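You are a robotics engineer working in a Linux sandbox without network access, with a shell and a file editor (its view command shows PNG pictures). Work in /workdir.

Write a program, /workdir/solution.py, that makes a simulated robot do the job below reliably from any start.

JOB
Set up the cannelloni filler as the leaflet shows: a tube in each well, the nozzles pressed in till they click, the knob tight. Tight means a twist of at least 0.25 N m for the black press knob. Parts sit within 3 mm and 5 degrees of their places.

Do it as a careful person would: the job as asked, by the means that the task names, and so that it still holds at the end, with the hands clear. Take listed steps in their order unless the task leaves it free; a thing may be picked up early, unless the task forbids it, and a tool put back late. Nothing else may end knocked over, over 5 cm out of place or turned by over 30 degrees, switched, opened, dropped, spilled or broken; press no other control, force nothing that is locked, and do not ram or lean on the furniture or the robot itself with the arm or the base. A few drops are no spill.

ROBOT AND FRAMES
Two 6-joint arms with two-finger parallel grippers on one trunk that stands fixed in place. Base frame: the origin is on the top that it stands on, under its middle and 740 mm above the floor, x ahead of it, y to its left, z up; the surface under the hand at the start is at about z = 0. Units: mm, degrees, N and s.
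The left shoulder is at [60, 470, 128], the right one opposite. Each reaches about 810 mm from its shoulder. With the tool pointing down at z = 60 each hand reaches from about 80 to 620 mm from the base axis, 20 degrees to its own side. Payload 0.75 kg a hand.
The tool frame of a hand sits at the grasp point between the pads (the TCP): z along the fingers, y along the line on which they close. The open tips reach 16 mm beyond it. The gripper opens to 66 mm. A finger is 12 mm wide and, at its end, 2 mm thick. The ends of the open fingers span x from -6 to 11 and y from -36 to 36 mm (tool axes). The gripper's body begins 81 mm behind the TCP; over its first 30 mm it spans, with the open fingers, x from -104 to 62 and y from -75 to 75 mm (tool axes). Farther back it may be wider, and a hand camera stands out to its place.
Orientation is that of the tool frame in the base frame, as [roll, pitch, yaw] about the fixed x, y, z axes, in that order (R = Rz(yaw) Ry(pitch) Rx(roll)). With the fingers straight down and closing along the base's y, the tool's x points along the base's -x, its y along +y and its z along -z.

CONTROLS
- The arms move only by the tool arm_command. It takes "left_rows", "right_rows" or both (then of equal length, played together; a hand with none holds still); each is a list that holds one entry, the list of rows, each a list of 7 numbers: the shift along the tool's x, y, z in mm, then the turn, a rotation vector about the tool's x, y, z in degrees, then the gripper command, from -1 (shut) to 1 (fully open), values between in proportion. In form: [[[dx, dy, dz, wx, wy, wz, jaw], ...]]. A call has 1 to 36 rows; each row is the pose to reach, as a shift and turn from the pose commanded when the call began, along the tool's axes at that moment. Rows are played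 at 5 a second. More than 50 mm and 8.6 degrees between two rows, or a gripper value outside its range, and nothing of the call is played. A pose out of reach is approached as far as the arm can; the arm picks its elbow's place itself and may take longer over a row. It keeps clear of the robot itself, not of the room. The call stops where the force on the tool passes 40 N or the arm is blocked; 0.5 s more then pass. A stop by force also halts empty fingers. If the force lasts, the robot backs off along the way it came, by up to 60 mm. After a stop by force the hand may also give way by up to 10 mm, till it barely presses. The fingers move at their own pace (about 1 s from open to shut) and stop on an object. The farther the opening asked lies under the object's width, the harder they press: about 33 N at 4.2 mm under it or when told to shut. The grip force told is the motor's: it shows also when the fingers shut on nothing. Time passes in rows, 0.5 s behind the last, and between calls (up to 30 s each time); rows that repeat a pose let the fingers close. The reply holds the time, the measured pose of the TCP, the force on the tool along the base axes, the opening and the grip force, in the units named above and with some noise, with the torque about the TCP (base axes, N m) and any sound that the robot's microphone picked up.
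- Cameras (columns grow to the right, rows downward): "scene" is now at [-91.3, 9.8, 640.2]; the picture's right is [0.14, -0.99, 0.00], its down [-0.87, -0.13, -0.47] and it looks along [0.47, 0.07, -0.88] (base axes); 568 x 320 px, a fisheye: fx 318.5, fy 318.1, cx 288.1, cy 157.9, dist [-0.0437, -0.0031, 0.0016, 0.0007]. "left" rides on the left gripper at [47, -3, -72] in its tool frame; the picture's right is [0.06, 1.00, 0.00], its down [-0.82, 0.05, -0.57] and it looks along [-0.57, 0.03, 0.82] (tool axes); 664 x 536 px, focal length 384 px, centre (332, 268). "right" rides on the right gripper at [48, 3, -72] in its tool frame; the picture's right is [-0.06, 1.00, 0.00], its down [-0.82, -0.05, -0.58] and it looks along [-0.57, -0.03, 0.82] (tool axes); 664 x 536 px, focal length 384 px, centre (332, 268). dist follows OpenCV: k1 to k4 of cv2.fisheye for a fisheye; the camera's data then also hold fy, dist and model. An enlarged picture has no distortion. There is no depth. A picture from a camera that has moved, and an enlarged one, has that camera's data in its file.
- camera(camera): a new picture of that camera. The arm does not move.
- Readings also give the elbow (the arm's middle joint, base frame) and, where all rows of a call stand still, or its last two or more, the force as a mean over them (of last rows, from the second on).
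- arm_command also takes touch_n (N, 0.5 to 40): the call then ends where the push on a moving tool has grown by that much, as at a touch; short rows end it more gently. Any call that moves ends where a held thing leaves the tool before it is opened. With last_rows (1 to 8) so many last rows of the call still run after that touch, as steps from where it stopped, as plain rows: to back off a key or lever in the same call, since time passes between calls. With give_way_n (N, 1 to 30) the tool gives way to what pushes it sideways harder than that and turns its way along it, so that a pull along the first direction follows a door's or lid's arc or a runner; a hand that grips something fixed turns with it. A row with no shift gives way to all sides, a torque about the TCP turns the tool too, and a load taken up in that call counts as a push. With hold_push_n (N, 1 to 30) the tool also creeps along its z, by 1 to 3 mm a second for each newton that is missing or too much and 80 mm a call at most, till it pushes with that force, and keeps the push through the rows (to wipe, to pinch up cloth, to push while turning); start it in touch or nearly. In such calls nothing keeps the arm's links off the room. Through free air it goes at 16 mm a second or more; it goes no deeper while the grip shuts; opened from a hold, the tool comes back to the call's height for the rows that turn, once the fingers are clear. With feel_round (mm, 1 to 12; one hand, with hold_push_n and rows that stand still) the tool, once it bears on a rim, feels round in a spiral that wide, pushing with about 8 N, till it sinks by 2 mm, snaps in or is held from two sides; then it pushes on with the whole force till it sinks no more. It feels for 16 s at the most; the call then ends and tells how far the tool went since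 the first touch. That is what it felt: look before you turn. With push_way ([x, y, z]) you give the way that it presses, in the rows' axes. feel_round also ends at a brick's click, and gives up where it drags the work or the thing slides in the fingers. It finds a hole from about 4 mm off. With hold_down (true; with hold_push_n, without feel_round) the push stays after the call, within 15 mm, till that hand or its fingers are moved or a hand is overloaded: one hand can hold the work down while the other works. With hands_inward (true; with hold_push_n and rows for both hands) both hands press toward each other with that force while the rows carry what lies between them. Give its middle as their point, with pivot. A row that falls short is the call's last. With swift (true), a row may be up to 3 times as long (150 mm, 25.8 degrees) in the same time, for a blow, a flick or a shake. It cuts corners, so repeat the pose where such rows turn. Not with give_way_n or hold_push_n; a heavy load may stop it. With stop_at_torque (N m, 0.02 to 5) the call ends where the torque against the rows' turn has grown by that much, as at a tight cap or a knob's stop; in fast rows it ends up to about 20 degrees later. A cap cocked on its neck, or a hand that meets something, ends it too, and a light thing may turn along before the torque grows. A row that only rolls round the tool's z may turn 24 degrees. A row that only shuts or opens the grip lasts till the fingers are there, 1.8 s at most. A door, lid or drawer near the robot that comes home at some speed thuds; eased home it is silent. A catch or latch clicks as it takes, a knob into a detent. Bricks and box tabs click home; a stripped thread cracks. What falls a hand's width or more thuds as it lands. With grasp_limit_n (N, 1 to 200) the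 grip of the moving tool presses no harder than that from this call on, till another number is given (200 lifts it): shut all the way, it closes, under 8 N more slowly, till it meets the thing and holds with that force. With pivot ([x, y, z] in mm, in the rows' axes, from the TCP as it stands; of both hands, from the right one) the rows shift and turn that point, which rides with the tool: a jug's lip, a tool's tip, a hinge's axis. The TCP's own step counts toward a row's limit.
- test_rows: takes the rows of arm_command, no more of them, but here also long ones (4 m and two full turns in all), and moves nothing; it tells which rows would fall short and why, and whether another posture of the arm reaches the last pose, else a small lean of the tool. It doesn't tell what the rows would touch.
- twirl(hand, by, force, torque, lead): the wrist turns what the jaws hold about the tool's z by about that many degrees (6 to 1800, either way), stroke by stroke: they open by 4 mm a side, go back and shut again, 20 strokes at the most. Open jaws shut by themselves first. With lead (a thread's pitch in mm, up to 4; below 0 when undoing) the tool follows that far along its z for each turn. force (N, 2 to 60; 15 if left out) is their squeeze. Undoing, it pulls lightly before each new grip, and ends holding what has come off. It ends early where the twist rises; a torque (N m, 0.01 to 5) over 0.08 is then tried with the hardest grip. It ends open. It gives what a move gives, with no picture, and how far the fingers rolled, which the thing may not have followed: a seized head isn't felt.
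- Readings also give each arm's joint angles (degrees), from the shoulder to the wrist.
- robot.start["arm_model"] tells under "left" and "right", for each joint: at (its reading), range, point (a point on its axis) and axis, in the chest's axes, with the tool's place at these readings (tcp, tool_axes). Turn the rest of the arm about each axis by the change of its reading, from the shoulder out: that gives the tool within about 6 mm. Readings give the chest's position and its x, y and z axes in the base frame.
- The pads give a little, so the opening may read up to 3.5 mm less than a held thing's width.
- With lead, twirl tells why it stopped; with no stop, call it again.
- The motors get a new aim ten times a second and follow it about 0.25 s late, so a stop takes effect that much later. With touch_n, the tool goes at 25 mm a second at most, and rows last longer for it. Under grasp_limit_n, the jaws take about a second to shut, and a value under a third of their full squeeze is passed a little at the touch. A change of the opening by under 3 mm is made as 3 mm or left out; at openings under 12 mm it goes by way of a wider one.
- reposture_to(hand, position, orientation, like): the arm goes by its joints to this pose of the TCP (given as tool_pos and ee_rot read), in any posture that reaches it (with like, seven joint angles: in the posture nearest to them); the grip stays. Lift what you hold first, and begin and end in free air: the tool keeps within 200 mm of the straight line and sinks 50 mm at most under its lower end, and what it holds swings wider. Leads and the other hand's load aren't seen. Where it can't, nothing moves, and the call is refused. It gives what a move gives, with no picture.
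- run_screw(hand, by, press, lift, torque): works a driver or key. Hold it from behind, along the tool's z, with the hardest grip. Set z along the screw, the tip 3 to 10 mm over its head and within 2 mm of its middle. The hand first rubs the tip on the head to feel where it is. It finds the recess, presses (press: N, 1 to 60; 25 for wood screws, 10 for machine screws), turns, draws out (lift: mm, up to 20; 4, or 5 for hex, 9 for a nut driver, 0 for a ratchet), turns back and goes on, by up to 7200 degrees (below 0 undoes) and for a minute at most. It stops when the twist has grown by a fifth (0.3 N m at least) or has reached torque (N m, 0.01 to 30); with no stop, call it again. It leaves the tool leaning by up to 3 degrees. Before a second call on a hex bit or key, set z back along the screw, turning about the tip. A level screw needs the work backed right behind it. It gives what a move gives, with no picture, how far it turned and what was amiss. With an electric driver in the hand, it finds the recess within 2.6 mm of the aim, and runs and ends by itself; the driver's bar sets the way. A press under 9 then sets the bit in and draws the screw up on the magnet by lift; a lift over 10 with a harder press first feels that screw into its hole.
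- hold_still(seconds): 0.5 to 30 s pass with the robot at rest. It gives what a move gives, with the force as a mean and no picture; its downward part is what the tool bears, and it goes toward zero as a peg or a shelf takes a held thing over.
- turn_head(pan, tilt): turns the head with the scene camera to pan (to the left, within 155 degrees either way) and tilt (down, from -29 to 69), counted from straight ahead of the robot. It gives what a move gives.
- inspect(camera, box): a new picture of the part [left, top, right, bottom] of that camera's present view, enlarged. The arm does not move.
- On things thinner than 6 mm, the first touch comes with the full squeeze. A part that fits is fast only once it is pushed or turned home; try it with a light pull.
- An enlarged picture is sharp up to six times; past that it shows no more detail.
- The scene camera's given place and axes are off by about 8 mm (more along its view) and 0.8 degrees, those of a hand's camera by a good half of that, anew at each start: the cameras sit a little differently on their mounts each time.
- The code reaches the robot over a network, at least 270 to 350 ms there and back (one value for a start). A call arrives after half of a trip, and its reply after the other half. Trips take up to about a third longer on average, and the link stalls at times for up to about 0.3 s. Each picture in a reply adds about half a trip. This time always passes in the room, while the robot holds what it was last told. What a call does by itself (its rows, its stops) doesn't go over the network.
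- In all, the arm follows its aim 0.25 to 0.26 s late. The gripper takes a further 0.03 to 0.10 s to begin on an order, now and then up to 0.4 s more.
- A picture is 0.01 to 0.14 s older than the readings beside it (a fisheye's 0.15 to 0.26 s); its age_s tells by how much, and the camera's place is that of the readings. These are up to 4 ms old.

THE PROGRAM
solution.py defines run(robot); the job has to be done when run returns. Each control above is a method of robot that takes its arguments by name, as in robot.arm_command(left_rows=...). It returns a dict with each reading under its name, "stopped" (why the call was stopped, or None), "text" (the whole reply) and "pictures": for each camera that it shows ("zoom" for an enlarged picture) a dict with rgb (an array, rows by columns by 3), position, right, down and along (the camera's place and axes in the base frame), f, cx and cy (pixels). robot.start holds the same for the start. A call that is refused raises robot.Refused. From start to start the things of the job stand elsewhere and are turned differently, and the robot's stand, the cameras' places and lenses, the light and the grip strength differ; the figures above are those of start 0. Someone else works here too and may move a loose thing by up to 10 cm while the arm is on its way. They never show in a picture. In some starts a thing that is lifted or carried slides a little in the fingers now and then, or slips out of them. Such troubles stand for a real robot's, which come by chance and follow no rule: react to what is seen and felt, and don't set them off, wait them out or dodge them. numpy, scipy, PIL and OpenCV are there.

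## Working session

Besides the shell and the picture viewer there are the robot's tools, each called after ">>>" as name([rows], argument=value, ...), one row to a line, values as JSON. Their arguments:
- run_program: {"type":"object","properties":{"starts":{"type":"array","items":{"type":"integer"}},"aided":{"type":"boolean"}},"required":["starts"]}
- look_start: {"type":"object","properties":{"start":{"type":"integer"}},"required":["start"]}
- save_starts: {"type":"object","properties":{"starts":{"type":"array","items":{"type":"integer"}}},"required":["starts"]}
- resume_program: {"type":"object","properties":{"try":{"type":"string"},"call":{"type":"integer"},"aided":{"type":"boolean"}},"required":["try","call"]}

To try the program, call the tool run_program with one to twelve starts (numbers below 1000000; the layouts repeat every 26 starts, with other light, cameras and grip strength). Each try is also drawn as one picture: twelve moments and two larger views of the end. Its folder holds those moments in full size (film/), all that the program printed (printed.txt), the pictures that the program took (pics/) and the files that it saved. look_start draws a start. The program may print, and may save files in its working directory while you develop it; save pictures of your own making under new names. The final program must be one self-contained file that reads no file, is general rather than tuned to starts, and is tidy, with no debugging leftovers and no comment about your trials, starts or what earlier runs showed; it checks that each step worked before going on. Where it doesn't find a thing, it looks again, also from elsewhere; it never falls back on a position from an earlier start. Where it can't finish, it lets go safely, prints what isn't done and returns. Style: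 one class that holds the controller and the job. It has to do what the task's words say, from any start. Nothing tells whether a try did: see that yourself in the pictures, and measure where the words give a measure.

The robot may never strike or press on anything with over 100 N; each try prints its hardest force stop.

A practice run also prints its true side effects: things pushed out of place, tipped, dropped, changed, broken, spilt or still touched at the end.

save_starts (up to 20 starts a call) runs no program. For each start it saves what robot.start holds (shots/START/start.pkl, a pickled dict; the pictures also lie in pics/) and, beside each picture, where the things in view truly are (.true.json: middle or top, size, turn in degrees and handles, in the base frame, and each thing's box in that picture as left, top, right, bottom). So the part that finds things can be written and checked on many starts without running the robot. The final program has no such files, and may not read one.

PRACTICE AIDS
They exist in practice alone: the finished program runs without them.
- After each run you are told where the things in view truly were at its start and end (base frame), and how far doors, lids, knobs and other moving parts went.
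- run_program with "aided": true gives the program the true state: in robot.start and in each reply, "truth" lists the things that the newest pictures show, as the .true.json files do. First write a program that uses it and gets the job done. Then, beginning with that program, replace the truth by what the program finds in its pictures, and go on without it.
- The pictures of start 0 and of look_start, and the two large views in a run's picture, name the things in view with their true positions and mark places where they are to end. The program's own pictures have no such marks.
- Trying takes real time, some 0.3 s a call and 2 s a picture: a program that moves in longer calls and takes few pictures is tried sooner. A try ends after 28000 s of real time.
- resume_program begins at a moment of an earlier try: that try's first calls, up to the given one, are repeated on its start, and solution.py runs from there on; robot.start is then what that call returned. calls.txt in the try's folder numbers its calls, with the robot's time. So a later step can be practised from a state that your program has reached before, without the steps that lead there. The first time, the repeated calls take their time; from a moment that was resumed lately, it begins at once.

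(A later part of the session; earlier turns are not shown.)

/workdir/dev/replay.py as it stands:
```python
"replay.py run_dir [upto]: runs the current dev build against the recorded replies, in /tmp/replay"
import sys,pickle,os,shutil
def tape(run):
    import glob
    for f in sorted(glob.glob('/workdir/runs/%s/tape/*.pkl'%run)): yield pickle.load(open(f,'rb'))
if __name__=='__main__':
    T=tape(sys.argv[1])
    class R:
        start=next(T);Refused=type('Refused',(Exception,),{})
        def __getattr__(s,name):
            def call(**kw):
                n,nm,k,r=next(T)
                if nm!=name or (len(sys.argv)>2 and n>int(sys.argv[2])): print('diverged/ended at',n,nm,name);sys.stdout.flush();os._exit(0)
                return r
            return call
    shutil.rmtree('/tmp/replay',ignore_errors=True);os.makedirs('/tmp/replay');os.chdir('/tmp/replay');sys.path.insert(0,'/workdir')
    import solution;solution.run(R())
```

```bash
cd /workdir && sed -n 1,330p src/5_job.py
```

```text
    # ---- Planning how to take a part and where to put it.

    def the(self, kind):
        return next(thing for thing in self.things if thing.kind == kind)

    def seats(self, kind):
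        """The places of a kind of part, in the base's frame."""
        return [shift(x, y, PARTS[kind].seat) for x, y in (six(WELL_CIRCLE) if SHAPES[kind].count == 6 else [(0, 0)])]

    def slots(self, kind):
        """The thing that the kind of part is fitted to, and the free places in its frame."""
        anchor = self.the(PARTS[kind].on)
        places = shift(z=-PARTS[anchor.kind].seat if anchor.kind in PARTS else 0) @ self.seats(kind)
        taken = [thing.pose[:2, 3] for thing in self.things if thing.kind == kind and thing.placed]
        return anchor, [place for place in places if all(norm((anchor.pose @ place)[:2, 3] - spot) > 20 for spot in taken)]

    def on_filler(self, shape, pose):
        return norm((apply(pose, shape.middle) - self.base.pose[:3, 3])[:2]) < 100 and not at_rest(shape, pose)

    def grips(self, kind, tilts, height=None):
        """Poses of the tool in the part's frame, by lean and by azimuth, and a cost for each lean."""
        part = PARTS[kind]
        sides = (1, -1) if part.aside else (1,)
        leans = [shift(0, side * part.aside, height or part.height) @ turn(Y, 180 + tilt) @ shift(*-PAD)
                 for tilt in tilts for side in sides]
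        return turn(Z, AZIMUTHS) @ np.array(leans)[:, None], np.repeat(0.3 * np.arange(len(tilts)), len(sides))[:, None]

    def effort(self, arm, stages, opening, leeway):
        """A cost for going through the stages, each an array of tool poses: infinite where the arm can't."""
        q = self.solve(arm, np.array(stages))
        margin, dread = joint_margin(q - arm.offset).min(0), self.dread(arm, stages[0])
        room = np.where((margin > -leeway) & (dread < 2.2), 30.0, -np.inf)
        for stage in q:
            free = room > 2 - leeway
            if free.any():
                room[free] = np.minimum(room[free], self.clearance(arm, stage[free], opening)[0])
        cost = 10 / room.clip(2, 12) + 6 / (margin.clip(0) + 3) + (2 - room).clip(0) + (-margin).clip(0) + 3 * dread
        cost += 0.25 * (28 - q[0, ..., 2]).clip(0)  # nearly stretched, the arm overshoots
        return np.where(room > 2 - leeway, cost, np.inf)

    def dread(self, arm, tools):
        """About how many setbacks the arm has had with its tool in such a pose."""
        count = np.zeros(tools.shape[:-2])
        for snag in [pose for which, pose in self.snags if which is arm]:
            alike = np.exp(((tools[..., :3, :3] * snag[:3, :3]).sum((-1, -2)) - 3) / 0.2)
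            count += alike * (norm(tools[..., :2, 3] - snag[:2, 3], axis=-1) < 40)
        return count

    def pick_effort(self, arm, kind, tools, leeway=0.0):
        part = PARTS[kind]
        stages = [tools @ shift(z=-back) for back in (0, STANDOFF / 2, STANDOFF)] + [shift(z=25) @ tools]
        return self.effort(arm, stages, part.width + part.slack, leeway) + 6 * abs(tools[..., Z, Y])

    def place_effort(self, arm, kind, tools, leeway=0.0):
        part = PARTS[kind]
        heights = np.linspace(0, self.hover(kind), 2 + int(self.hover(kind) / 35))
        stages = [shift(z=height) @ tools for height in heights] + [tools @ shift(z=-28)]
        return self.effort(arm, stages, part.width + 9, leeway)

    def hover(self, kind):
        """How high over its seat a part is held for the last look."""
        return (ROD_TOP + 10 if kind == 'barrel' else PARTS[kind].entry + 14) - PARTS[kind].seat

    def stances(self, kind, pose):
        """The poses that a part may be taken to have: some can go in with either end up."""
        return [pose, overturned(SHAPES[kind], pose)] if SHAPES[kind].reversible and tilt_of(pose) > 45 else [pose]

    def placements(self, kind):
        """For each arm and free place: the cost of each grip for putting the part there. Awkward places come first."""
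        anchor, slots = self.slots(kind)
        grips, penalty = self.grips(kind, PARTS[kind].tilts)
        period = 6 if kind == 'disc' else 1
        options = []
        for slot in slots:
            costs = [self.place_effort(arm, kind, anchor.pose @ slot @ grips) + penalty for arm in self.arms]
            costs = [np.tile(cost.reshape(len(cost), -1, period).min(1), len(AZIMUTHS) // period) for cost in costs]
            ease = sum(np.isfinite(cost).any(1).sum() for cost in costs)
            options += [Record(arm=arm, slot=slot, cost=cost + 0.5 * ease) for arm, cost in zip(self.arms, costs)]
        return options

    def direct_plans(self, kind, pose, placements):
        """The ways to take a part at the pose straight to a place, each the best of its sort."""
        grips = self.grips(kind, PARTS[kind].tilts)[0]
        plans = []
        for stance in self.stances(kind, pose):
            for arm in self.arms:
                wanted = [option for option in placements if option.arm is arm and np.isfinite(option.cost).any()]
                picks = self.pick_effort(arm, kind, stance @ grips) if wanted else None
                for option in wanted:
                    cost = picks + option.cost
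                    best = np.unravel_index(cost.argmin(), cost.shape)
                    if np.isfinite(cost[best]):
                        plans.append(Record(cost=cost[best], arm=arm, stance=stance, grip=grips[best], leeway=0.0, slot=option.slot))
        return plans

    def free_spots(self, kind, thing):
        """Poses in which the part could be laid on the table, the roomiest within both arms' reach first."""
        shape = SHAPES[kind]
        spots = grid([110, 480, -390, 400], 30) + [0, 0, 5]
        others = [(other.shape, other.pose) for other in self.things if other is not thing] + self.robot_parts([])
        room = np.min([distance(other, apply(inverse(pose), spots)) for other, pose in others], 0) - norm(shape.skin[:, :2], axis=1).max()
        merit = room.clip(None, 70) - 0.15 * np.max([norm(spots - shoulder(hand), axis=1) for hand in SIDE], 0)
        chosen = []
        for i in np.argsort(-merit):
            if room[i] > 25 and all(norm(spots[i] - spots[j]) > 55 for j in chosen):
                chosen.append(i)
        rest = shape.rests[0]
        if tilt_of(thing.pose) > 125:  # upside down, it first has to come onto its side
            rest = (100, -apply(resting(shape, (100, 0)), shape.skin)[:, Z].min())
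        return [shift(*spots[i, :2]) @ resting(shape, rest, yaw) for i in chosen[:14] for yaw in range(0, 360, 45 if rest[0] else 360)]

    def relay_picks(self, thing, leeway=0.0):
        """The best grips for moving a part, for each arm and stance that has one. With leeway, any grip is tried."""
        kind = thing.kind
        grips, penalty = self.grips(kind, RELAY_TILTS if tilt_of(thing.pose) > 45 else PARTS[kind].tilts + (20, 0))
        if leeway:
            top = thing.shape.skin[:, Z].max()
            grips, penalty = np.vstack([self.grips(kind, ALL_TILTS, height)[0] for height in (None, top - 11, top / 2 + 1)]), 0
        picks = []
        for arm in self.arms:
            for stance in self.stances(kind, thing.pose):
                cost = self.pick_effort(arm, kind, stance @ grips, leeway) + penalty / 3
                rows = np.isfinite(cost).any(1)
                picks += [Record(arm=arm, stance=stance, grips=grips[rows], cost=cost[rows], leeway=leeway)] * bool(rows.any())
        return picks

    def relay_plan(self, thing, picks, placements):
        """A way to lay the part where, and so that, it can then be taken straight to a place."""
        kind, home = thing.kind, thing.pose
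        plans = []
        for spot in self.free_spots(kind, thing) if picks else []:
            thing.pose = spot
            onward = 0.0
            if at_rest(thing.shape, spot):
                onward = min((plan.cost for plan in self.direct_plans(kind, spot, placements)), default=np.inf)
            for pick in picks if np.isfinite(onward) else []:
                cost = pick.cost + self.pick_effort(pick.arm, kind, spot @ pick.grips).min(1, keepdims=True) + onward
                best = np.unravel_index(cost.argmin(), cost.shape)
                if np.isfinite(cost[best]):
                    plans.append(Record(cost=cost[best], arm=pick.arm, stance=pick.stance, grip=pick.grips[best],
                                        leeway=pick.leeway, thing=thing, slot=None, spot=spot))
            if len(plans) >= 6:
                break
        thing.pose = home
        return cheapest(plans)

    def early_plan(self, kind):
        """A way to move a later part out of a corner that the growing filler would close."""
        present, plans = self.things, []
        for later in STEPS[STEPS.index(kind) + 1:]:
            built = [Record(kind=earlier, shape=SHAPES[earlier], pose=self.base.pose @ seat, placed=True)
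                     for earlier in STEPS[:STEPS.index(later)] for seat in self.seats(earlier)]
            for thing in self.loose(later):
                near = norm(thing.pose[:2, 3] - self.base.pose[:2, 3]) < 190 + thing.shape.radius
                picks = self.relay_picks(thing) if near else []
                if picks:
                    self.things = built + present
                    now, then = (min((pick.cost.min() for pick in some), default=np.inf) for some in (picks, self.relay_picks(thing)))
                    if then > now + 2.5:
                        plans.append(self.relay_plan(thing, picks, self.placements(later)))
                    self.things = present
        return cheapest(plans)

    def plan(self, kind):
        """The best way to get on with a kind of part: straight to a place, else by way of the table, else with less room."""
        placements, loose = self.placements(kind), self.loose(kind)
        loose = [thing for thing in loose if self.on_filler(thing.shape, thing.pose)] or loose
        plan = cheapest(Record(thing=thing, **vars(plan)) for thing in loose for plan in self.direct_plans(kind, thing.pose, placements))
        for leeway in (0, 0.5, 2.5, 5):
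            plan = plan or cheapest(self.relay_plan(thing, self.relay_picks(thing, leeway), placements) for thing in loose)
        return plan

    # ---- Taking a part.

    def look_round(self, arm, thing):
        """Measures a part and its neighbours from close by."""
        view = self.hand_view(arm)
        middle = apply(thing.pose, thing.shape.middle)
        fit = self.refit(view, thing, 5)
        if thing.kind == 'knob' or thing.kind == 'nozzle' and abs(tilt_of(thing.pose) - 90) > 45:
            thing.pose = overturned(thing.shape, thing.pose)  # from afar it looks the same with either end up
            fit = max(fit, self.refit(view, thing, 5), key=lambda fit: fit.merit)
        if fit.share < 0.62 or fit.count < 35:
            self.disbelieve(thing)
            self.discover([view], [thing.kind], area_round(middle, 120))
            raise RuntimeError('the %s is not where it was' % thing.kind)
        thing.pose = fit.pose
        for other in [other for kind in STEPS for other in self.loose(kind) if other is not thing]:
            if norm(other.pose[:3, 3] - middle) < 160 + other.shape.radius and self.shown(view, other) > 0.7:
                fit = self.refit(view, other, 4)
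                if fit.share > 0.75 and fit.count > 40:
                    other.pose = fit.pose

    def pick(self, plan):
        arm, thing, part = plan.arm, plan.thing, PARTS[plan.thing.kind]
        self.snags.append((arm, plan.stance @ plan.grip))  # stays if the arm doesn't get there
        self.travel(arm, self.solve(arm, plan.stance @ plan.grip @ shift(z=-STANDOFF)), part.width + part.slack)
        self.snags.pop()
        believed = thing.pose
        self.look_round(arm, thing)
        stance = thing.pose @ inverse(believed) @ plan.stance
        if tilt_of(stance) < 45 and thing.kind != 'disc':
            stance = stance @ turn(Z, -untwist(inverse(plan.stance) @ stance)[5])
        spins = np.array([0, -4, 4, -8, 8, -14, 14, -20, 20] if thing.kind != 'disc' else [0, -3, 3])
        grips = turn(Z, spins) @ plan.grip
        cost = self.pick_effort(arm, thing.kind, stance @ grips, plan.leeway + 1.5) + 0.03 * abs(spins)
        if not np.isfinite(cost.min()):
            return False
        grip = grips[cost.argmin()]
        tool = stance @ grip
        self.trim(arm)
        if norm(apply(inverse(tool) @ self.tool(arm), PAD)[:2] - PAD[:2]) > 25:
            self.cross(arm, self.solve(arm, tool @ shift(z=-STANDOFF)))
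        self.glide(arm, tool @ shift(z=-26))
        self.trim(arm)
        self.glide(arm, tool, 8.0)
        if norm(apply(self.tool(arm), PAD) - apply(tool, PAD)) > 7:
            raise RuntimeError('something is in the way of the fingers')
        self.settle(arm, PAD, apply(tool, PAD), *((0.9, 1.3) if arm.goal[2] > 56 else (1.4, 1.7)))
        self.set_jaws(arm, 0.0, grasp_limit_n=part.force)
        if not self.holds(arm, thing):
            if not at_rest(thing.shape, thing.pose):
                self.back_off(arm)
                self.disbelieve(thing)
            raise RuntimeError('the fingers missed the %s' % thing.kind)
        arm.held, arm.grip = thing, inverse(stance) @ self.tool(arm)
        arm.grip = arm.grip @ shift(y=apply(inverse(arm.grip), apply(grip, PAD))[Y])
        self.lift(arm)
        self.measure_grip(arm, self.hand_view(arm))
        return True

    def lift(self, arm):
        """Raises the held part straight up, off the table or out of the filler."""
        thing, height = arm.held, 25.0
        pose = self.tool(arm) @ inverse(arm.grip)
        if self.on_filler(thing.shape, pose):
            height = max(PARTS[thing.kind].seat + self.hover(thing.kind) - apply(pose, thing.shape.skin)[:, Z].min(), 3)
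        self.glide(arm, shift(z=height) @ self.tool(arm, arm.goal), 8.0)

    # ---- Putting a part down.

    def measure_grip(self, arm, view):
        """Finds how the held part sits in the fingers."""
        thing, tool = arm.held, self.tool(arm)
        view, pads = self.without(view, thing), tool @ shift(*PAD)
        fit = refine(view, thing.shape, thing.pose, pads, [1.2, 0.5, 1.2, 0.5, 0.6, 0.5], reaches=(5, 4, 3, 3, 2, 2))
        for sigma, blur, tries in (([2.5, 0.7, 2.5, 1.5, 4, 1.5], 1.2, 2500), ([7, 1, 9, 4, 12, 4], 2.0, 8000)):
            if fit.share < 0.75:
                fit = max(fit, locate(view, thing.shape, thing.pose, pads, sigma, blur, tries), key=lambda fit: fit.share)
        if fit.share > 0.5:
            thing.pose, arm.grip = fit.pose, inverse(fit.pose) @ tool
        return fit.share > 0.5

    def measure_anchor(self, view, anchor):
        """The pose of a part of the filler as this arm in this posture sees it."""
        if anchor.kind == 'disc':
            return self.measure_disc(view)
        view = self.without(view, anchor)
        if anchor is self.base:
            fit = refine(view, anchor.shape, anchor.pose, anchor.pose, [0.8, 0.8, 0.6, 0.15, 0.15, 0.2])
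        else:
            fit = locate(view, anchor.shape, anchor.pose, anchor.pose, [1.2, 1.2, 0.8, 0.15, 0.15, 3], blur=1.5, tries=1200)
        return fit.pose if fit.share > 0.6 and fit.count > 40 else anchor.pose

    def measure_disc(self, view, rim=True):
        """As measure_anchor. The disc has play on its rod, so its turn is taken up for good."""
        disc, nozzles = self.the('disc'), [thing for thing in self.things if thing.kind == 'nozzle' and thing.placed]
        holes = apply(disc.pose, np.c_[six(WELL_CIRCLE), np.zeros(6)])
        shape = nozzle_disc([norm(holes - nozzle.pose[:3, 3], axis=1).argmin() for nozzle in nozzles], rim)
        fit = locate(self.without(view, disc, *nozzles), shape, disc.pose, disc.pose, [1.2, 1.2, 1, 0.2, 0.2, 3], blur=1.5, tries=1200)
        if fit.share < 0.6 or fit.count < 40:
            return disc.pose
        disc.pose = disc.pose @ turn(Z, fit.change[5])
        return fit.pose

    def skew(self, disc):
        """By how much a pose of the disc is turned from where its holes lie over the wells."""
        return (untwist(inverse(self.base.pose) @ disc)[5] + 30) % 60 - 30

    def put(self, arm, slot):
        """Fits the held part into its place."""
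        thing = arm.held
        kind, part = thing.kind, PARTS[thing.kind]
        anchor, hover = self.slots(kind)[0], self.hover(kind)
        spins = turn(Z, np.arange(0, 360, 60 if kind == 'disc' else 5.0))
        slot = self.best_spin(arm, anchor.pose, slot @ spins)
        self.travel(arm, self.solve(arm, shift(z=hover) @ anchor.pose @ slot @ arm.grip, 17))
        self.sounds = ''
        for attempt in range(6):
            view = self.hand_view(arm)
            self.measure_grip(arm, view)
            seen = self.measure_anchor(view, anchor)
            seat = shift(*apply(turn(Z, 100 * attempt), [0.5 * attempt * (attempt > 1), 0, 0])) @ seen @ slot
            gate = shift(z=part.entry - part.seat + 5) @ seat
            self.trim(arm)
            self.glide(arm, gate @ arm.grip, 10.0)
            self.settle(arm, inverse(arm.grip)[:3, 3], gate[:3, 3], 0.7, 2.8)
            if kind == 'nozzle':
                done = self.press(arm, seat, seen @ turn(Z, -self.skew(seen)) @ slot)
            else:
                done = self.lower(arm, seat) and self.is_down(arm, seat)
            if done:
                break
            self.glide(arm, shift(z=hover) @ seat @ arm.grip, 10.0)
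        else:
            raise RuntimeError('the %s does not go in' % kind)
        if kind == 'barrel':
            self.square(arm)
        self.let_go(arm)
        self.check(arm, thing, seen @ slot, anchor, slot)

    def best_spin(self, arm, frame, places):
        cost = self.place_effort(arm, arm.held.kind, frame @ places @ arm.grip, 5.0)
        if not np.isfinite(cost.min()):
            raise RuntimeError('the %s cannot be put in as it is held' % arm.held.kind)
        return places[cost.argmin()]

    def lower(self, arm, seat):
        """Lowers the held part from the gate to its seat, and tells whether it got there."""
        kind, part = arm.held.kind, PARTS[arm.held.kind]
        foot, depth = inverse(arm.grip)[:3, 3], part.entry - part.seat
        for k, height in enumerate(np.linspace(depth - 8, -1.5, 2 + int(depth / 45))):
            if k == 0 or depth < 20:
                self.nudge(arm, foot, seat[:3, 3] + [0, 0, height])
            else:
                self.glide(arm, shift(z=height) @ seat @ arm.grip, 6.0)
            limit = seat[Z, 3] + height + (10 if k else 4.5)
            if kind == 'barrel' and k == 0 or part.entry == ROD_TOP and apply(self.tool(arm), foot)[Z] > limit:
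                self.wiggle(arm, foot)
```

```bash
cd /workdir && sed -n 331,620p src/5_job.py
```

```text
            if apply(self.tool(arm), foot)[Z] > limit:
                return False
        return True

    def is_down(self, arm, seat):
        self.measure_grip(arm, self.hand_view(arm))
        return arm.held.pose[Z, 3] - seat[Z, 3] < 4.5

    def press(self, arm, seat, true_seat):
        """Pushes the held nozzle home till it clicks, and leaves it over its tube: the disc turns with it."""
        if not self.lower(arm, seat):
            return False
        foot, rest, aside = inverse(arm.grip)[:3, 3], arm.order, 0.0
        round_ = np.cross([0, 0, 1], seat[:3, 3] - self.base.pose[:3, 3]) / WELL_CIRCLE
        for force in (7, 12, 16, 20, 23, 26, 29, 31, 33, 35):
            if 'snap' in self.sounds or norm(self.reply[arm.hand + '_ft_force']) > 32:
                break
            aside = np.clip(aside + 1.2 * round_ @ (true_seat[:3, 3] - apply(self.tool(arm), foot)), -7, 7)
            self.push(arm, foot, aside * round_ - [0, 0, force], rest)
        self.push(arm, foot, np.zeros(3), rest)
        if 'snap' not in self.sounds:
            return False
        for _ in range(4):
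            self.trim(arm)
            place = apply(self.tool(arm), foot)
            error = round_ @ (true_seat[:3, 3] - place)
            if abs(error) < 0.9:
                break
            self.nudge(arm, foot, place + error * round_)
        return True

    def square(self, arm):
        """Turns the disc by the held, seated barrel till its nozzles stand over the wells."""
        for _ in range(5):
            disc = self.measure_disc(self.hand_view(arm), rim=False)
            if abs(self.skew(disc)) < 1.1:
                break
            self.trim(arm)
            self.glide(arm, disc @ turn(Z, -self.skew(disc)) @ shift(z=-1) @ inverse(disc) @ self.tool(arm), 3.0)

    def let_go(self, arm):
        thing = arm.held
        thing.pose, arm.held = self.tool(arm) @ inverse(arm.grip), None
        self.set_jaws(arm, PARTS[thing.kind].width + 9)
        self.glide(arm, self.tool(arm, arm.goal) @ shift(z=-STANDOFF), 10.0)

    def check(self, arm, thing, seat, anchor, slot):
        """Looks whether a part that was let go sits in its place. The barrel has to be seen whole for that."""
        limits, square = [4.5, 4, 4], True
        if thing.kind == 'barrel':
            options = self.viewpoints(arm, apply(seat, thing.shape.middle), (190, 220, 250), 20)
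            self.travel(arm, options[norm(options - arm.goal, axis=1).argmin()], FULL_OPENING)
        view = self.hand_view(arm)
        if thing.kind == 'barrel':
            disc = self.measure_disc(view, rim=False)
            seat, limits, square = disc @ slot, [3, 2.6, 3], abs(self.skew(disc)) < 2.5
        fit = locate(self.without(view, thing), thing.shape, seat, seat, [1.5, 1.5, 2.5, 1, 1, 2], blur=1.2)
        if fit.share < 0.7:
            wider = locate(self.without(view, thing), thing.shape, seat, seat, [5, 5, 8, 8, 8, 5], blur=2.0, tries=8000)
            fit = wider if wider.share > fit.share + 0.12 else fit
        errors = np.array([norm(fit.change[:2]), abs(fit.change[Z]), norm(fit.change[3:5])])
        thing.pose = fit.pose
        thing.placed = thing.kind == 'nozzle' or bool(fit.share > 0.48 and (errors < limits).all() and square)
        if not thing.placed:
            if fit.share < 0.6:
                self.forget(thing)
            raise RuntimeError('the %s is not in its place' % thing.kind)
        if thing.kind == 'nozzle':
            self.measure_anchor(view, anchor)
        thing.pose = anchor.pose @ slot @ turn(Z, fit.change[5])

    def lay(self, arm, spots):
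        """Sets the held part down on the table, at the handiest of the spots."""
        thing = arm.held
        places = (np.array(spots)[:, None] @ turn(Z, AZIMUTHS)).reshape(-1, 4, 4)
        cost = self.pick_effort(arm, thing.kind, places @ arm.grip, 4.0)
        if not np.isfinite(cost.min()):
            raise RuntimeError('the %s cannot be set down as it is held' % thing.kind)
        spot = places[cost.argmin()]
        self.travel(arm, self.solve(arm, shift(z=25) @ spot @ arm.grip))
        self.measure_grip(arm, self.hand_view(arm))
        middle, target = apply(inverse(arm.grip), thing.shape.middle), apply(spot, thing.shape.middle)
        self.trim(arm)
        self.glide(arm, shift(z=7) @ spot @ arm.grip, 8.0)
        self.trim(arm)
        self.nudge(arm, middle, target - [0, 0, 1])
        self.let_go(arm)
        thing.pose = shift(*(apply(thing.pose, thing.shape.middle) - target)[:2]) @ spot
        if not at_rest(thing.shape, spot):
            self.forget(thing)
            self.search()

    # ---- Tightening the knob.

    def over_knob(self, arm, knob, rise=0.0, wound=-STROKE / 2):
        """The tool's pose round the knob or above it, with the wrist so wound, as nearly along the rod as a bent elbow allows."""
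        point = apply(knob.pose, [0, 0, PARTS['knob'].height + rise])
        x, y, _ = point - shoulder(arm.hand)
        leans = turn(Z, np.degrees(np.arctan2(y, x))) @ turn(Y, 180 - np.arange(0, 6 + rise / 3, 0.25))
        q = self.solve(arm, shift(*point) @ leans @ shift(*-AXLE))
        q[:, 5] = arm.offset[5] + SIDE[arm.hand] * wound
        return self.tool(arm, q[np.argmax(joint_margin(q - arm.offset).clip(None, 6))])

    def roll(self, arm, angle, step, **options):
        """Turns the tool about its axis, clockwise as seen from behind, by about step degrees a row."""
        change = SIDE[arm.hand] * angle * np.eye(6)[5]
        arm.goal = arm.goal + change
        self.send(arm, arm.order + np.linspace(0, 1, 2 + int(abs(angle) / step))[1:, None] * change, **options)

    def measure_knob(self, arm, knob):
        view = self.without(self.hand_view(arm), knob, self.base)
        for spread, tries in ((1.2, 600), (6, 4000)):
            fits = [locate(view, knob.shape, knob.pose @ turn(Z, spin), knob.pose, [spread, spread, 1.5, 0.4, 0.4, 5], 1.2, tries)
                    for spin in (0, 15, 30)]
            fit = max(fits, key=lambda fit: fit.merit)
            if fit.share > 0.6:
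                break
        if fit.share < 0.45:
            raise RuntimeError('the knob is not to be seen on the rod')
        knob.pose = shift(*fit.pose[:3, 3]) @ turn(Z, untwist(fit.pose)[5])

    def torque(self, arm):
        return self.reply[arm.hand + '_wrist_torque'][Z]

    def wound(self, arm):
        """How far the wrist is turned clockwise from its middle."""
        return SIDE[arm.hand] * self.reading(arm)[5]

    def snug(self, arm):
        """Turns the knob on in small steps while it resists, and tells whether it came tight."""
        self.set_jaws(arm, 0.0, grasp_limit_n=200)
        easy = 0
        while easy < 4 and self.wound(arm) < 160:
            self.roll(arm, 3.5, 2)
            if self.torque(arm) > KNOB_TWIST:
                return True
            easy = easy + 1 if self.torque(arm) < 0.14 else 0
        self.set_jaws(arm, 0.0, grasp_limit_n=KNOB_SQUEEZE)
        return False

    def stroke(self, arm):
        """Grips the knob, turns it through the wrist's range and lets go. Tells whether it came tight."""
        self.set_jaws(arm, 0.0, grasp_limit_n=KNOB_SQUEEZE)
        if not self.holds(arm, self.the('knob')):
            raise RuntimeError('the fingers missed the knob')
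        self.nudge(arm, AXLE, apply(self.tool(arm, arm.goal), AXLE) - [0, 0, 1])
        tight = False
        for _ in range(8):
            if tight or self.wound(arm) > STROKE / 2 - 8:
                break
            self.roll(arm, min(STROKE / 2 - self.wound(arm), STROKE / 2), 7, stop_at_torque=0.14)
            tight = bool(self.reply['stopped'] or self.torque(arm) > 0.18) and self.snug(arm)
        self.relax(arm)
        self.set_jaws(arm, PARTS['knob'].width + PARTS['knob'].slack)
        return tight

    def tighten(self):
        """Runs the knob down the rod, stroke by stroke, till it is tight on the piston."""
        knob, part = self.the('knob'), PARTS['knob']
        arm = min(self.arms, key=lambda arm: norm(shoulder(arm.hand) - knob.pose[:3, 3]))
        self.travel(arm, self.solve(arm, self.over_knob(arm, knob) @ shift(x=-30, z=-15)), part.width + part.slack)
        for _ in range(14):
            self.measure_knob(arm, knob)
            tool = self.over_knob(arm, knob)
            error = apply(tool, AXLE) - apply(self.tool(arm), AXLE)
            if norm(error[:2]) > 1.8 or abs(error[Z]) > 3.5 or tilt_of(inverse(tool) @ self.tool(arm)) > 1.5:
                self.glide(arm, tool, 8.0)
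                self.settle(arm, AXLE, apply(tool, AXLE), 1.5, 4.0)
            self.relax(arm)
            tight = self.stroke(arm)
            if tight:
                break
            for angle in [-STROKE / 4 - self.wound(arm) / 2] * 2:
                self.roll(arm, angle, 20)
        self.measure_knob(arm, knob)
        self.glide(arm, self.over_knob(arm, knob, STANDOFF, self.wound(arm)), 8.0)
        self.tight = tight and knob.pose[Z, 3] < KNOB_DOWN + 3
        if not self.tight:
            raise RuntimeError('the knob does not come down tight')

    # ---- The steps.

    def remaining(self, kind):
        return SHAPES[kind].count - sum(thing.kind == kind and thing.placed for thing in self.things)

    def advance(self, kind):
        """Brings one part to its place, or to where it can be taken better."""
        if not self.loose(kind):
            self.search()
        if not self.loose(kind):
            self.vain_searches += 1
            raise RuntimeError('no %s is to be found' % kind)
        plan = self.early_plan(kind) or self.plan(kind)
        if not plan:
            self.snags = []
            raise RuntimeError('no way to take a %s' % kind)
        if self.pick(plan):
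            if plan.slot is None:
                self.lay(plan.arm, [plan.spot])
            else:
                self.put(plan.arm, plan.slot)

    def back_off(self, arm):
        """Relieves an arm and draws it out of a tight spot."""
        if arm.held and not self.holds(arm, arm.held):
            arm.held.pose = self.tool(arm) @ inverse(arm.grip)
            self.forget(arm.held)
            arm.held = None
        arm.goal, arm.bias = self.joints(arm), np.zeros(6)
        if arm.held:
            self.lift(arm)
        elif self.clearance(arm, arm.goal[None], self.width(arm))[0][0] < 15:
            if self.width(arm) > 2 and arm.opening < self.width(arm) + 4:
                self.set_jaws(arm, min(self.width(arm) + 9, FULL_OPENING))
            self.glide(arm, self.tool(arm) @ shift(z=-STANDOFF), 10.0)

    def empty_hand(self, arm):
        self.back_off(arm)
        if arm.held:
            self.lay(arm, self.free_spots(arm.held.kind, arm.held))

    def set_down(self, arm):
        """Lowers the held part onto whatever lies under it, and lets go."""
        for _ in range(30):
            target = shift(z=-10) @ self.tool(arm, arm.goal)
            self.glide(arm, target, 4.0)
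            if self.tool(arm)[Z, 3] > target[Z, 3] + 6:
                break
        self.let_go(arm)

    def recover(self):
        """Empties the hands after a setback and looks over the table again."""
        self.snags += [(arm, self.tool(arm)) for arm in self.arms if not self.parked(arm)]
        for arm in self.arms:
            self.empty_hand(arm)
        if self.ready:
            self.search()

    def to_do(self):
        """The steps that aren't done yet, in their order."""
        return ['preparing'] * (not self.ready) + [kind for kind in STEPS if self.remaining(kind)] + ['tightening'] * (not self.tight)

    def attempt(self, action, *arguments):
        """Tells whether an action went through without a setback."""
        try:
            action(*arguments)
        except (RuntimeError, self.robot.Refused) as setback:
            print('Setback: %s.' % setback)
            return False
        return True

    def take(self, step):
        if step == 'preparing':
            self.prepare()
        elif step == 'tightening':
            self.tighten()
        else:
            self.advance(step)

    def finish(self):
        """Leaves both hands open, empty and clear of the work."""
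        for arm in self.arms:
            if arm.held and not self.attempt(self.empty_hand, arm):
                self.attempt(self.set_down, arm)
            for _ in range(2):
                if self.attempt(self.park, arm):
                    break
                self.attempt(self.back_off, arm)

    def work(self):
        tries, setbacks, upset = Counter(), Counter(), False
        while self.to_do():
            step = self.to_do()[0]
            if setbacks[step] > 9 or tries[step] > 40 or self.vain_searches > 3:
                break
            upset = not ((not upset or self.attempt(self.recover)) and self.attempt(self.take, step))
            tries[step] += 1
            setbacks[step] += upset
        self.finish()
        left = ['%d %s' % (self.remaining(step), step) if step in STEPS else step for step in self.to_do()]
        print('Not done: %s.' % ', '.join(left) if left else 'The filler is set up.')


def run(robot):
    Filler(robot).work()
```

```bash
cd /workdir && cat dev/t50b.py dev/t50c.py; cat dev/off.py dev/build.sh dev/ed.py; ls dev; ls runs | tail -30
```

```text
import sys,os; sys.path.insert(0,'/workdir/dev')
from t50 import *
os.makedirs('/tmp/w/ov',exist_ok=True); os.chdir('/tmp/w'); DEV.log=open('/dev/null','w')
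shape=SHAPES['knob']; ims=[]
def crop(v,pose,n):
    im=(255*(v.rgb/255.)**.75).astype(np.uint8); c=apply(pose,shape.middle); u=project(v,c[None])[0][0]; h=int(32*v.f/norm(c-v.pose[:3,3])); k=130/h
    M=np.array([[k,0,130-k*u[0]],[0,k,130-k*u[1]]]); a=cv2.warpAffine(im,M,(260,260),flags=cv2.INTER_CUBIC); b=cv2.warpAffine(np.dstack([v.colours[c_] for c_ in ('pale','green','black')]).astype(np.uint8)*200,M,(260,260))
    for p in project(v,apply(pose,outline(v,shape,pose)[:,:3]))[0]: cv2.circle(a,tuple(int(x) for x in (M@[*p,1]).round()),1,(255,0,255),-1)
    cv2.putText(a,str(n),(8,25),0,.8,(255,255,0),2); return np.vstack([a,b])
cases=[(n,v,[shift(*K[:2]+[0,3])@resting(shape,(90,19.2),y) for y in (75,90,105)]) for n,v in views if n in (453,455,458,498,510,515)]
for n,xy in ((420,(476.3,-369.7)),(422,(477,-369.7)),(435,(348.5,-150.8)),(437,(348,-150.5))):
    r=rec(run,n)[3]; job.reply=reply_at(run,n); job.robot.camera=lambda camera:r
    cases.append((n,job.hand_view(job.arms[1]),[shift(*xy)@resting(shape,(180,9.5),y) for y in (0,15,30)]))
for n,v,poses in cases:
    fit=max((locate(v,shape,p,about_middle(shape,p),[3,3,1.5,.4,.4,8],1.5,2000) for p in poses),key=lambda f:f.merit)
    P(n,apply(fit.pose,shape.middle),'share %.2f n %d'%(fit.share,fit.count),'colour %.2f'%has_colour(v,'black',apply(fit.pose,shape.marks),3).mean(),'rate %.2f'%rate(v,shape,fit.pose[None],.3)[0],'q %.2f'%quality(v,shape,fit),stands_free(v,shape,fit.pose),
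      '| found',['%s t%.0f %.2f %.2f'%(apply(f.pose,shape.middle).round(),tilt_of(f.pose),f.share,f.quality) for f in job.on_table(job.without(v),'knob',job.table) if norm(apply(f.pose-fit.pose,shape.middle))<30])
    ims.append(crop(v,fit.pose,n))
cv2.imwrite('/workdir/v/k50b.png',np.vstack([np.hstack(ims[i:i+5]) for i in range(0,len(ims),5)])[...,::-1])
import sys,os; sys.path.insert(0,'/workdir/dev')
from t50 import *
os.chdir('/tmp/w'); DEV.log=open('/dev/null','w')
shape=SHAPES['knob']
for n,v in views:
    if n not in (455,458,498,510,515): continue
    v=job.without(v); s=sightings(v,shape,table_poses(v,shape,shape.rests,job.table)); t=sightings(v,shape,table_poses(v,shape,shape.rests,area_round(K,30)))
    f=lambda s:['%s t%.0f %.2f %d'%(apply(p,shape.middle).round(),tilt_of(p),rate(v,shape,p[None],2.1)[0],len(outline(v,shape,p))) for p in s]
    P(n,f(s),'\n    near',f(t)[:2])
cases=[]
for n,xy in ((420,(476.3,-369.7)),(422,(477,-369.7)),(435,(348.5,-150.8)),(437,(348,-150.5))):
    r=rec(run,n)[3]; job.reply=reply_at(run,n); job.robot.camera=lambda camera:r
    cases.append((n,job.hand_view(job.arms[1]),[shift(*xy)@resting(shape,(180,9.5),y) for y in (0,15,30)]))
cases+=[(n,v,[shift(*K[:2]+[0,3])@resting(shape,(90,19.2),y) for y in (75,90,105)]) for n,v in views if n in (458,498,510)]
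cases=[(n,v,max((locate(v,shape,p,about_middle(shape,p),[3,3,1.5,.4,.4,8],1.5,2000) for p in poses),key=lambda f:f.merit).pose) for n,v,poses in cases]
for rh in (9.2,9.5,9.75,10):
  for zh in (0,0.5,1):
    for zf in (5.3,):
        sh=make_shape([circle(19.7, 19, lobe=-1.1), circle(19.7, zf, lobe=-1.1), circle(4.7, 19), circle(rh, zh), circle(4.7, zh)], [],[(0, 0, 4.7, 19.5, zf, 19), (0, 0, 4.7, rh, zh, zf)])
        P(rh,zh,zf,[round(refine(v,sh,p,about_middle(sh,p),[3,3,1.5,.4,.4,8],reaches=(4,3,3,2,2)).share,2).item() for n,v,p in cases])
"offline job from a checkpoint"
import sys,pickle,glob; sys.path[:0]=['/workdir/dev','/workdir']
from replay import tape
from solution import *
import solution
class NoLog:
    def write(s,x): sys.stdout.write(x)
    def flush(s): pass
DEV.log=NoLog()
def rec(run,n): return pickle.load(open('/workdir/runs/%s/tape/%04d.pkl'%(run,n),'rb'))
def reply_at(run,call):
    for n in range(call,0,-1):
        try: r=rec(run,n)[3]
        except FileNotFoundError: break
        if 'left_tool_pos' in r: return r
    r={}
    for h in SIDE:
        p=forward(h,PARKED); r[h+'_tool_pos']=p[:3,3]; r[h+'_ee_rot']=Rotation.from_matrix(p[:3,:3]).as_euler('xyz',degrees=True); r[h+'_grip_width']=66.
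    return r
def load(run,call=None):
    call=call or max(int(p.split('/')[-1][:-4]) for p in glob.glob('/workdir/runs/%s/ck/*'%run))
    job=Filler(Record(start=reply_at(run,call)))
    vars(job).update(pickle.load(open('/workdir/runs/%s/ck/%d.pkl'%(run,call),'rb')))
    for t in job.things: t.shape=SHAPES[t.kind]
    return job
#!/bin/bash
# build.sh final | dev [run_dir call] ; EXTRA = python appended in dev builds
cd /workdir; cat src/[1-9]_*.py > solution.py
if [ "$1" = dev ]; then cat dev/tail.py >> solution.py
  if [ -n "$2" ]; then echo "RESUME = ('$2', $3)" >> solution.py; else echo "RESUME = None" >> solution.py; fi
  echo "$EXTRA" >> solution.py
fi
python -c "import ast;ast.parse(open('/workdir/solution.py').read())" && wc -l solution.py
def sub(path, a, b, n=1):
    path={'g':'src/1_geometry.py','v':'src/2_vision.py','a':'src/3_arm.py','s':'src/4_see.py','j':'src/5_job.py','t':'dev/tail.py'}.get(path,path)
    s=open('/workdir/'+path).read(); assert s.count(a)>=1,(path,a); open('/workdir/'+path,'w').write(s.replace(a,b) if n==0 else s.replace(a,b,n))
def method(path, name, text):
    "replace a method (or top-level function) whole"
    import re
    path={'g':'src/1_geometry.py','v':'src/2_vision.py','a':'src/3_arm.py','s':'src/4_see.py','j':'src/5_job.py','t':'dev/tail.py'}.get(path,path)
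    s=open('/workdir/'+path).read()
    m=re.search(r'^(    |)def %s\(.*\n(?:(?:\1 .*|)\n)*'%name,s,re.M); assert m,name
    tail=m.group(0)[len(m.group(0).rstrip('\n')):]
    open('/workdir/'+path,'w').write(s[:m.start()]+(text.strip('\n')+tail if text.strip() else '')+s[m.end():])
__pycache__
base.pkl
basemargin.py
basemargin2.py
build.sh
calib.py
cases.py
drift.py
drift2.py
ed.py
ev.sh
exp_leaf.py
exp_settle.py
final_v1.py
fing.py
fish.py
fitk.py
geo.py
gripcases.py
kin.py
lg.sh
off.py
ov.py
replay.py
show.py
sliptest.py
snap.py
stiff.py
stray.py
t.py
t2.py
t21.py
t24.py
t50.py
t50b.py
t50c.py
t82.py
t83.py
tail.py
tk.py
tr2.py
track.py
util.py
v5.pkl
wall.py
wall2.py
yaw.py
035_start13
035_start14
035_start15
036_start16
036_start17
036_start18
036_start19
036_start20
036_start21
036_start22
036_start23
036_start24
036_start25
037_start16
037_start21
037_start23
037_start24
037_start25
038_start16
038_start23
038_start24
038_start25
038_start39
038_start41
038_start43
038_start45
038_start46
038_start48
038_start50
038_start51
```

```bash
cd /workdir && cat dev/t50.py; cat dev/cases.py; cat dev/tail.py
```

```text
import sys,os,json; sys.path.insert(0,'/workdir/dev')
from off import *
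import builtins; P=builtins.print
run='038_start50'; job=load(run); K=np.array([376,-93,19.])+np.r_[job.base.pose[:2,3]-[275,60],0]
views=[]
for n in range(440,529):
    _,name,kw,r=rec(run,n)
    if name=='inspect':
        picture=r['pictures']['zoom']; pose=shift(*picture['position']); pose[:3,:3]=np.c_[picture['right'],picture['down'],picture['along']]
        views.append((n,make_view(picture,job.head_error@pose,job.robot_parts(job.arms))))
    if name=='camera':
        job.reply=reply_at(run,n); job.robot.camera=lambda camera:r; views.append((n,job.hand_view(next(a for a in job.arms if a.hand==kw['camera']))))
if __name__=='__main__':
    ims=[]
    for n,v in views:
        u,ok=project(v,K[None]); 
        if ok[0] and in_sight(job.without(v),K[None])[0]:
            s=norm(K-v.pose[:3,3])/v.f; h=int(60/s); im=cv2.getRectSubPix(v.rgb,(2*h,2*h),tuple(map(float,u[0]))); im=cv2.resize((255*(im/255.)**.75).astype(np.uint8),(260,260),interpolation=cv2.INTER_CUBIC); cv2.putText(im,str(n),(8,25),0,.8,(255,255,0),2); ims.append(im)
    P(len(views),len(ims)); ims=ims[:15]
    while len(ims)%5: ims.append(0*ims[0])
    cv2.imwrite('/workdir/v/k50.png',np.vstack([np.hstack(ims[i:i+5]) for i in range(0,len(ims),5)])[...,::-1])
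"cases.py run: replays a run with the current dev build and stores the measure_grip cases in /tmp/cases/<run>.pkl"
import sys,pickle,os,shutil
sys.path[:0]=['/workdir/dev','/workdir']
from replay import tape
run=sys.argv[1]; T=tape(run); cases=[]
def done():
    os.makedirs('/tmp/cases',exist_ok=True); pickle.dump(cases,open('/tmp/cases/%s.pkl'%run,'wb')); print(run,len(cases)); sys.stdout.flush(); os._exit(0)
class R:
    start=next(T);Refused=type('Refused',(Exception,),{})
    def __getattr__(s,name):
        def call(**kw):
            try: n,nm,k,r=next(T)
            except StopIteration: done()
            if nm!=name: print('diverged',n); done()
            return r
        return call
d='/tmp/replay_'+run; shutil.rmtree(d,ignore_errors=True);os.makedirs(d);os.chdir(d)
import solution as S
mg=S.Filler.measure_grip
def measure_grip(self,arm,view):
    t=arm.held; v=self.without(view,t)
    c=dict(call=S.DEV.calls,kind=t.kind,rgb=v.rgb,f=v.f,centre=v.centre,pose=v.pose,guess=t.pose,tool=self.tool(arm),truth=S.DEV.truth,width=self.width(arm),hand=arm.hand,
           things=[(o.kind,o.pose) for o in self.things if o is not t])
    r=mg(self,arm,view); c['result']=t.pose; cases.append(c); return r
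S.Filler.measure_grip=measure_grip
S.run(R()); done()


# ======== DEV ONLY
import os, pickle, time, traceback, re
np.set_printoptions(precision=1, suppress=True, linewidth=200)
DEV = Record(calls=0, n=0, log=None, truth={}, ctx='')
def say(*a):
    DEV.log.write('%3d %s\n' % (DEV.calls, ' '.join(str(x) for x in a))); DEV.log.flush()
DEV.drop_in = None; DROP = {}; DEV.drops = Counter()
DEV.last = ''; _print = print
def print(*a):
    DEV.last = ' '.join(str(x) for x in a); _print('[%d]' % DEV.calls, DEV.last[:150])
    if DEV.last.startswith('Setback'): say('SETBACK', DEV.last)
class Proxy:
    def __init__(s, robot): s.r = robot; s.start = robot.start; s.Refused = robot.Refused; os.makedirs('tape', exist_ok=True); pickle.dump(robot.start, open('tape/0000.pkl', 'wb'))
    def __getattr__(s, name):
        def call(**kw):
            if name == 'arm_command' and DEV.drop_in is not None:
                key = next(k for k in kw if k.endswith('_rows')); rows = kw[key][0]; n = DEV.drop_in
                if len(rows) > n:
                    DEV.drop_in = None; say('DROP', DEV.drop_kind, 'row', n)
                    jaw = min(1, 2 * (PARTS[DEV.drop_kind].width + 14) / 66 - 1)
                    n = min(n, 33); rows = (rows + [rows[-1]] * 3)[:n + 3]
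                    call(**{key: [rows[:n] + [row[:6] + [jaw] for row in rows[n:]]]})
                    r = dict(call(**{key: [[[0, 0, 0, 0, 0, 0, jaw]] * 3]})); r['stopped'] = 'let go for a test'
                    return r
                DEV.drop_in -= len(rows)
            r = getattr(s.r, name)(**kw); DEV.calls += 1
            pickle.dump((DEV.calls, name, kw, r), open('tape/%04d.pkl' % DEV.calls, 'wb'))
            extra = [l for l in r['text'].split('\n') if not re.match(r'(time|left_|right_|chest|head pan|taken$|.*stops so far|.* joints allow|.* times; it has)', l)]
            if extra or r['stopped']: say('  TEXT', name, r['stopped'], ' | '.join(extra)[:600])
            if 'leant' in r['text']: print('LEANT', [l for l in extra if 'leant' in l][0])
            if r.get('truth'): DEV.truth = r['truth']
            return r
        return call
def name_of(shape): return next((k for k in SHAPES if SHAPES[k] is shape), 'fingers' if shape.hulls else 'disc')
def overlay(view, shape, fit, guess, tag):
    im = (255 * (view.rgb / 255.) ** .75).astype(np.uint8)
    for pose, c, r in ((guess, (255, 255, 0), 0), (fit.pose, (255, 0, 255), 1)):
        for u in project(view, apply(pose, outline(view, shape, pose)[:, :3]))[0]: cv2.circle(im, tuple(int(x) for x in u.round()), r, c, -1)
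    DEV.n += 1; label = '%03d_%d_%s_%s' % (DEV.calls, DEV.n, tag, name_of(shape))
    cv2.putText(im, '%s %.2f %d' % (label, fit.share, fit.count), (4, im.shape[0] - 8), 0, .6, (255, 255, 0), 2)
    cv2.imwrite('ov/%s.jpg' % label, im[..., ::-1])
    say('  fit', tag, name_of(shape), 'share %.2f n %d' % (fit.share, fit.count), fit.change)
def _wrap_fit(f):
    def g(view, shape, guess, *a, **k):
        fit = f(view, shape, guess, *a, **k); who = traceback.extract_stack()[-2].name
        if who not in ('on_table', '<genexpr>', 'sightings', 'locate', 'table_fits', '<listcomp>', 'seated', 'perched') and not (who == 'refit' and view.rgb.shape[0] == 568): overlay(view, shape, fit, guess, who)
        return fit
    return g
locate, refine = _wrap_fit(locate), _wrap_fit(refine)
class Dev(Filler):
    def send(self, arm, orders, **o):
        before = arm.order
        try: super().send(arm, orders, **o)
        finally:
            h = arm.hand; who = [f.name for f in traceback.extract_stack()[-6:-1] if f.name not in ('follow', 'send', '_')][-2:]
            say('/'.join(who), h[0], len(orders), 'pad', apply(self.tool(arm), PAD), 'err', apply(self.tool(arm), PAD) - apply(self.tool(arm, arm.goal), PAD), 'dq', np.array2string(self.joints(arm) - arm.goal, precision=2),
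                'F', np.array(self.reply[h + '_ft_force']), 'w', self.width(arm), self.reply[h + '_finger_force'])
            pickle.dump(dict(call=DEV.calls, hand=h, who=who, before=before, order=arm.order, read=self.reading(arm), way=arm.way, held=arm.held and arm.held.kind,
                             wrench=self.reply[h + '_ft_force'] + self.reply[h + '_wrist_torque']), DEV.servo); DEV.servo.flush()
    def lift(self, arm):
        k = arm.held.kind
        if traceback.extract_stack()[-2].name == 'pick' and DEV.drops[k] < DROP.get(k, (0, 0))[1] and DEV.dice.random() < DROP[k][0]:
            DEV.drop_kind = k; DEV.drop_in = int(DEV.dice.integers(3, 22) if DEV.dice.random() < 0.6 else DEV.dice.integers(22, 48)); DEV.drops[k] += 1
        super().lift(arm)
    def measure_anchor(self, view, anchor):
        k = next((a.held.kind for a in self.arms if a.held), None)
        if k in HOVER and not DEV.drops['hover', k] and DEV.dice.random() < HOVER[k]: DEV.drops['hover', k] = 1; DEV.drop_kind = k; DEV.drop_in = 0
        return super().measure_anchor(view, anchor)
    def let_go(self, arm):
        DEV.drop_in = None; super().let_go(arm)
    def holds(self, arm, thing):
        return super().holds(arm, thing) and self.reply[arm.hand + '_finger_force'] > 0.5 if DROP else super().holds(arm, thing)
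    def discover(self, views, kinds, *a, **k):
        n = len(self.things); t = time.process_time(); super().discover(views, kinds, *a, **k)
        for th in self.things[n:] if self.ready else []: say('FOUND', th.kind, apply(th.pose, th.shape.middle), 'tilt %.0f' % tilt_of(th.pose), traceback.extract_stack()[-2].name, '%.0fs' % (time.process_time() - t))
    def search(self, views=None):
        super().search(views)
        if self.ready: say('TRUTH', *['%s%s t%s' % (t['name'].split()[-1][:3], np.array(t['centre']).astype(int), t.get('tilt')) for t in DEV.truth or [] if t['name'].split()[-1] in self.lost])
    def restate_order(self, arm):
        super().restate_order(arm); say('restate', arm.hand, self.reply[arm.hand + '_joint angles'])
    def calibrate(self):
        super().calibrate()
        if self.evidence: a = self.evidence[-1].arm; say('  calib', self.base.pose[:2, 3], a.offset, a.stand, untwist(inverse(CAMERA_MOUNT[a.hand]) @ a.mount))
    def skew(self, d):
        v = super().skew(d); say('  skew %.1f' % v); return v
    def plan(self, kind):
        t = time.process_time(); p = super().plan(kind)
        say('PLAN', kind, '%.1fs' % (time.process_time() - t), p and (p.arm.hand, p.thing.pose[:3, 3], 'tilt %.0f' % (180 - tilt_of(p.grip)), 'cost %.1f' % p.cost, 'slot' if p.slot is not None else 'RELAY', (p.slot if p.slot is not None else p.spot)[:3, 3]))
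        return p
    def early_plan(self, kind):
        t = time.process_time(); p = super().early_plan(kind)
        if p: say('EARLY', p.thing.kind, '%.1fs' % (time.process_time() - t), p.arm.hand, p.thing.pose[:3, 3], 'tilt %.0f' % (180 - tilt_of(p.grip)), 'cost %.1f' % p.cost, p.spot[:3, 3])
        return p
    def survey(self, views=None):
        v = super().survey(views); say('SURVEY', *['%s%s' % (t.kind[:3], apply(t.pose, t.shape.middle).round().astype(int)) for t in self.things if not t.placed]); return v
    def recover(self):
        say('RECOVER', DEV.last)
        super().recover()
    def roll(self, arm, angle, step, **o):
        super().roll(arm, angle, step, **o); say('   >> roll %.0f' % angle, 'q3 %.1f q6 %.1f' % tuple(self.reading(arm)[[2, 5]]), 'tilt %.1f' % (180 - tilt_of(self.tool(arm))), 'T', self.reply[arm.hand + '_wrist_torque'][2])
    def take(self, kind):
        d = dict(vars(self)); d.pop('robot'); d.pop('reply'); d.pop('prepare', None)
        things = [t.shape for t in self.things]
        for t in self.things: t.shape = None
        pickle.dump(d, open('ck/%d.pkl' % DEV.calls, 'wb'))
        for t, s in zip(self.things, things): t.shape = s
        say('ADVANCE', kind, 'cpu %.0f' % time.process_time(), 'wall %.0f' % (time.time() - DEV.t0))
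        super().take(kind)
def run(robot):
    os.makedirs('ov', exist_ok=True); os.makedirs('ck', exist_ok=True); DEV.log = open('log.txt', 'w'); DEV.servo = open('servo.pkl', 'wb'); DEV.t0 = time.time()
    job = Dev(Proxy(robot)); DEV.dice = np.random.default_rng(SEED + int(robot.start['pictures']['scene']['rgb'].sum()) if 'scene' in (robot.start.get('pictures') or {}) else SEED)
    try:
        if RESUME:
            vars(job).update(pickle.load(open('/workdir/runs/%s/ck/%d.pkl' % RESUME, 'rb'))); DEV.calls = RESUME[1]
            for t in job.things: t.shape = SHAPES[t.kind]
            job.ready = True
        job.work()
    except Exception:
        say(traceback.format_exc()); print('FAILED at call', DEV.calls, traceback.format_exc().split('\n')[-2])
    print('placed', sum(t.placed for t in job.things), 'cpu %.0f wall %.0f' % (time.process_time(), time.time() - DEV.t0))
def _finder(name):
    f = getattr(Filler, name)
    def g(self, view, kind, *a):
        fits = f(self, view, kind, *a); good = [x for x in fits if x.quality > 0.3 and not self.collides(SHAPES[kind], x.pose)]
        if good and kind in self.lost: say('  CAND', name, kind, *['%s t%.0f sh%.2f n%d q%.2f;' % (apply(x.pose, SHAPES[kind].middle).round().astype(int), tilt_of(x.pose), x.share, x.count, x.quality) for x in good])
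        return fits
    setattr(Dev, name, g)
for _n in ('on_table', 'seated', 'perched'): _finder(_n)
SKIP = (); SEED = 0; HOVER = {}
_remaining = Filler.remaining
Dev.remaining = lambda self, kind: 0 if kind in SKIP else _remaining(self, kind)
```

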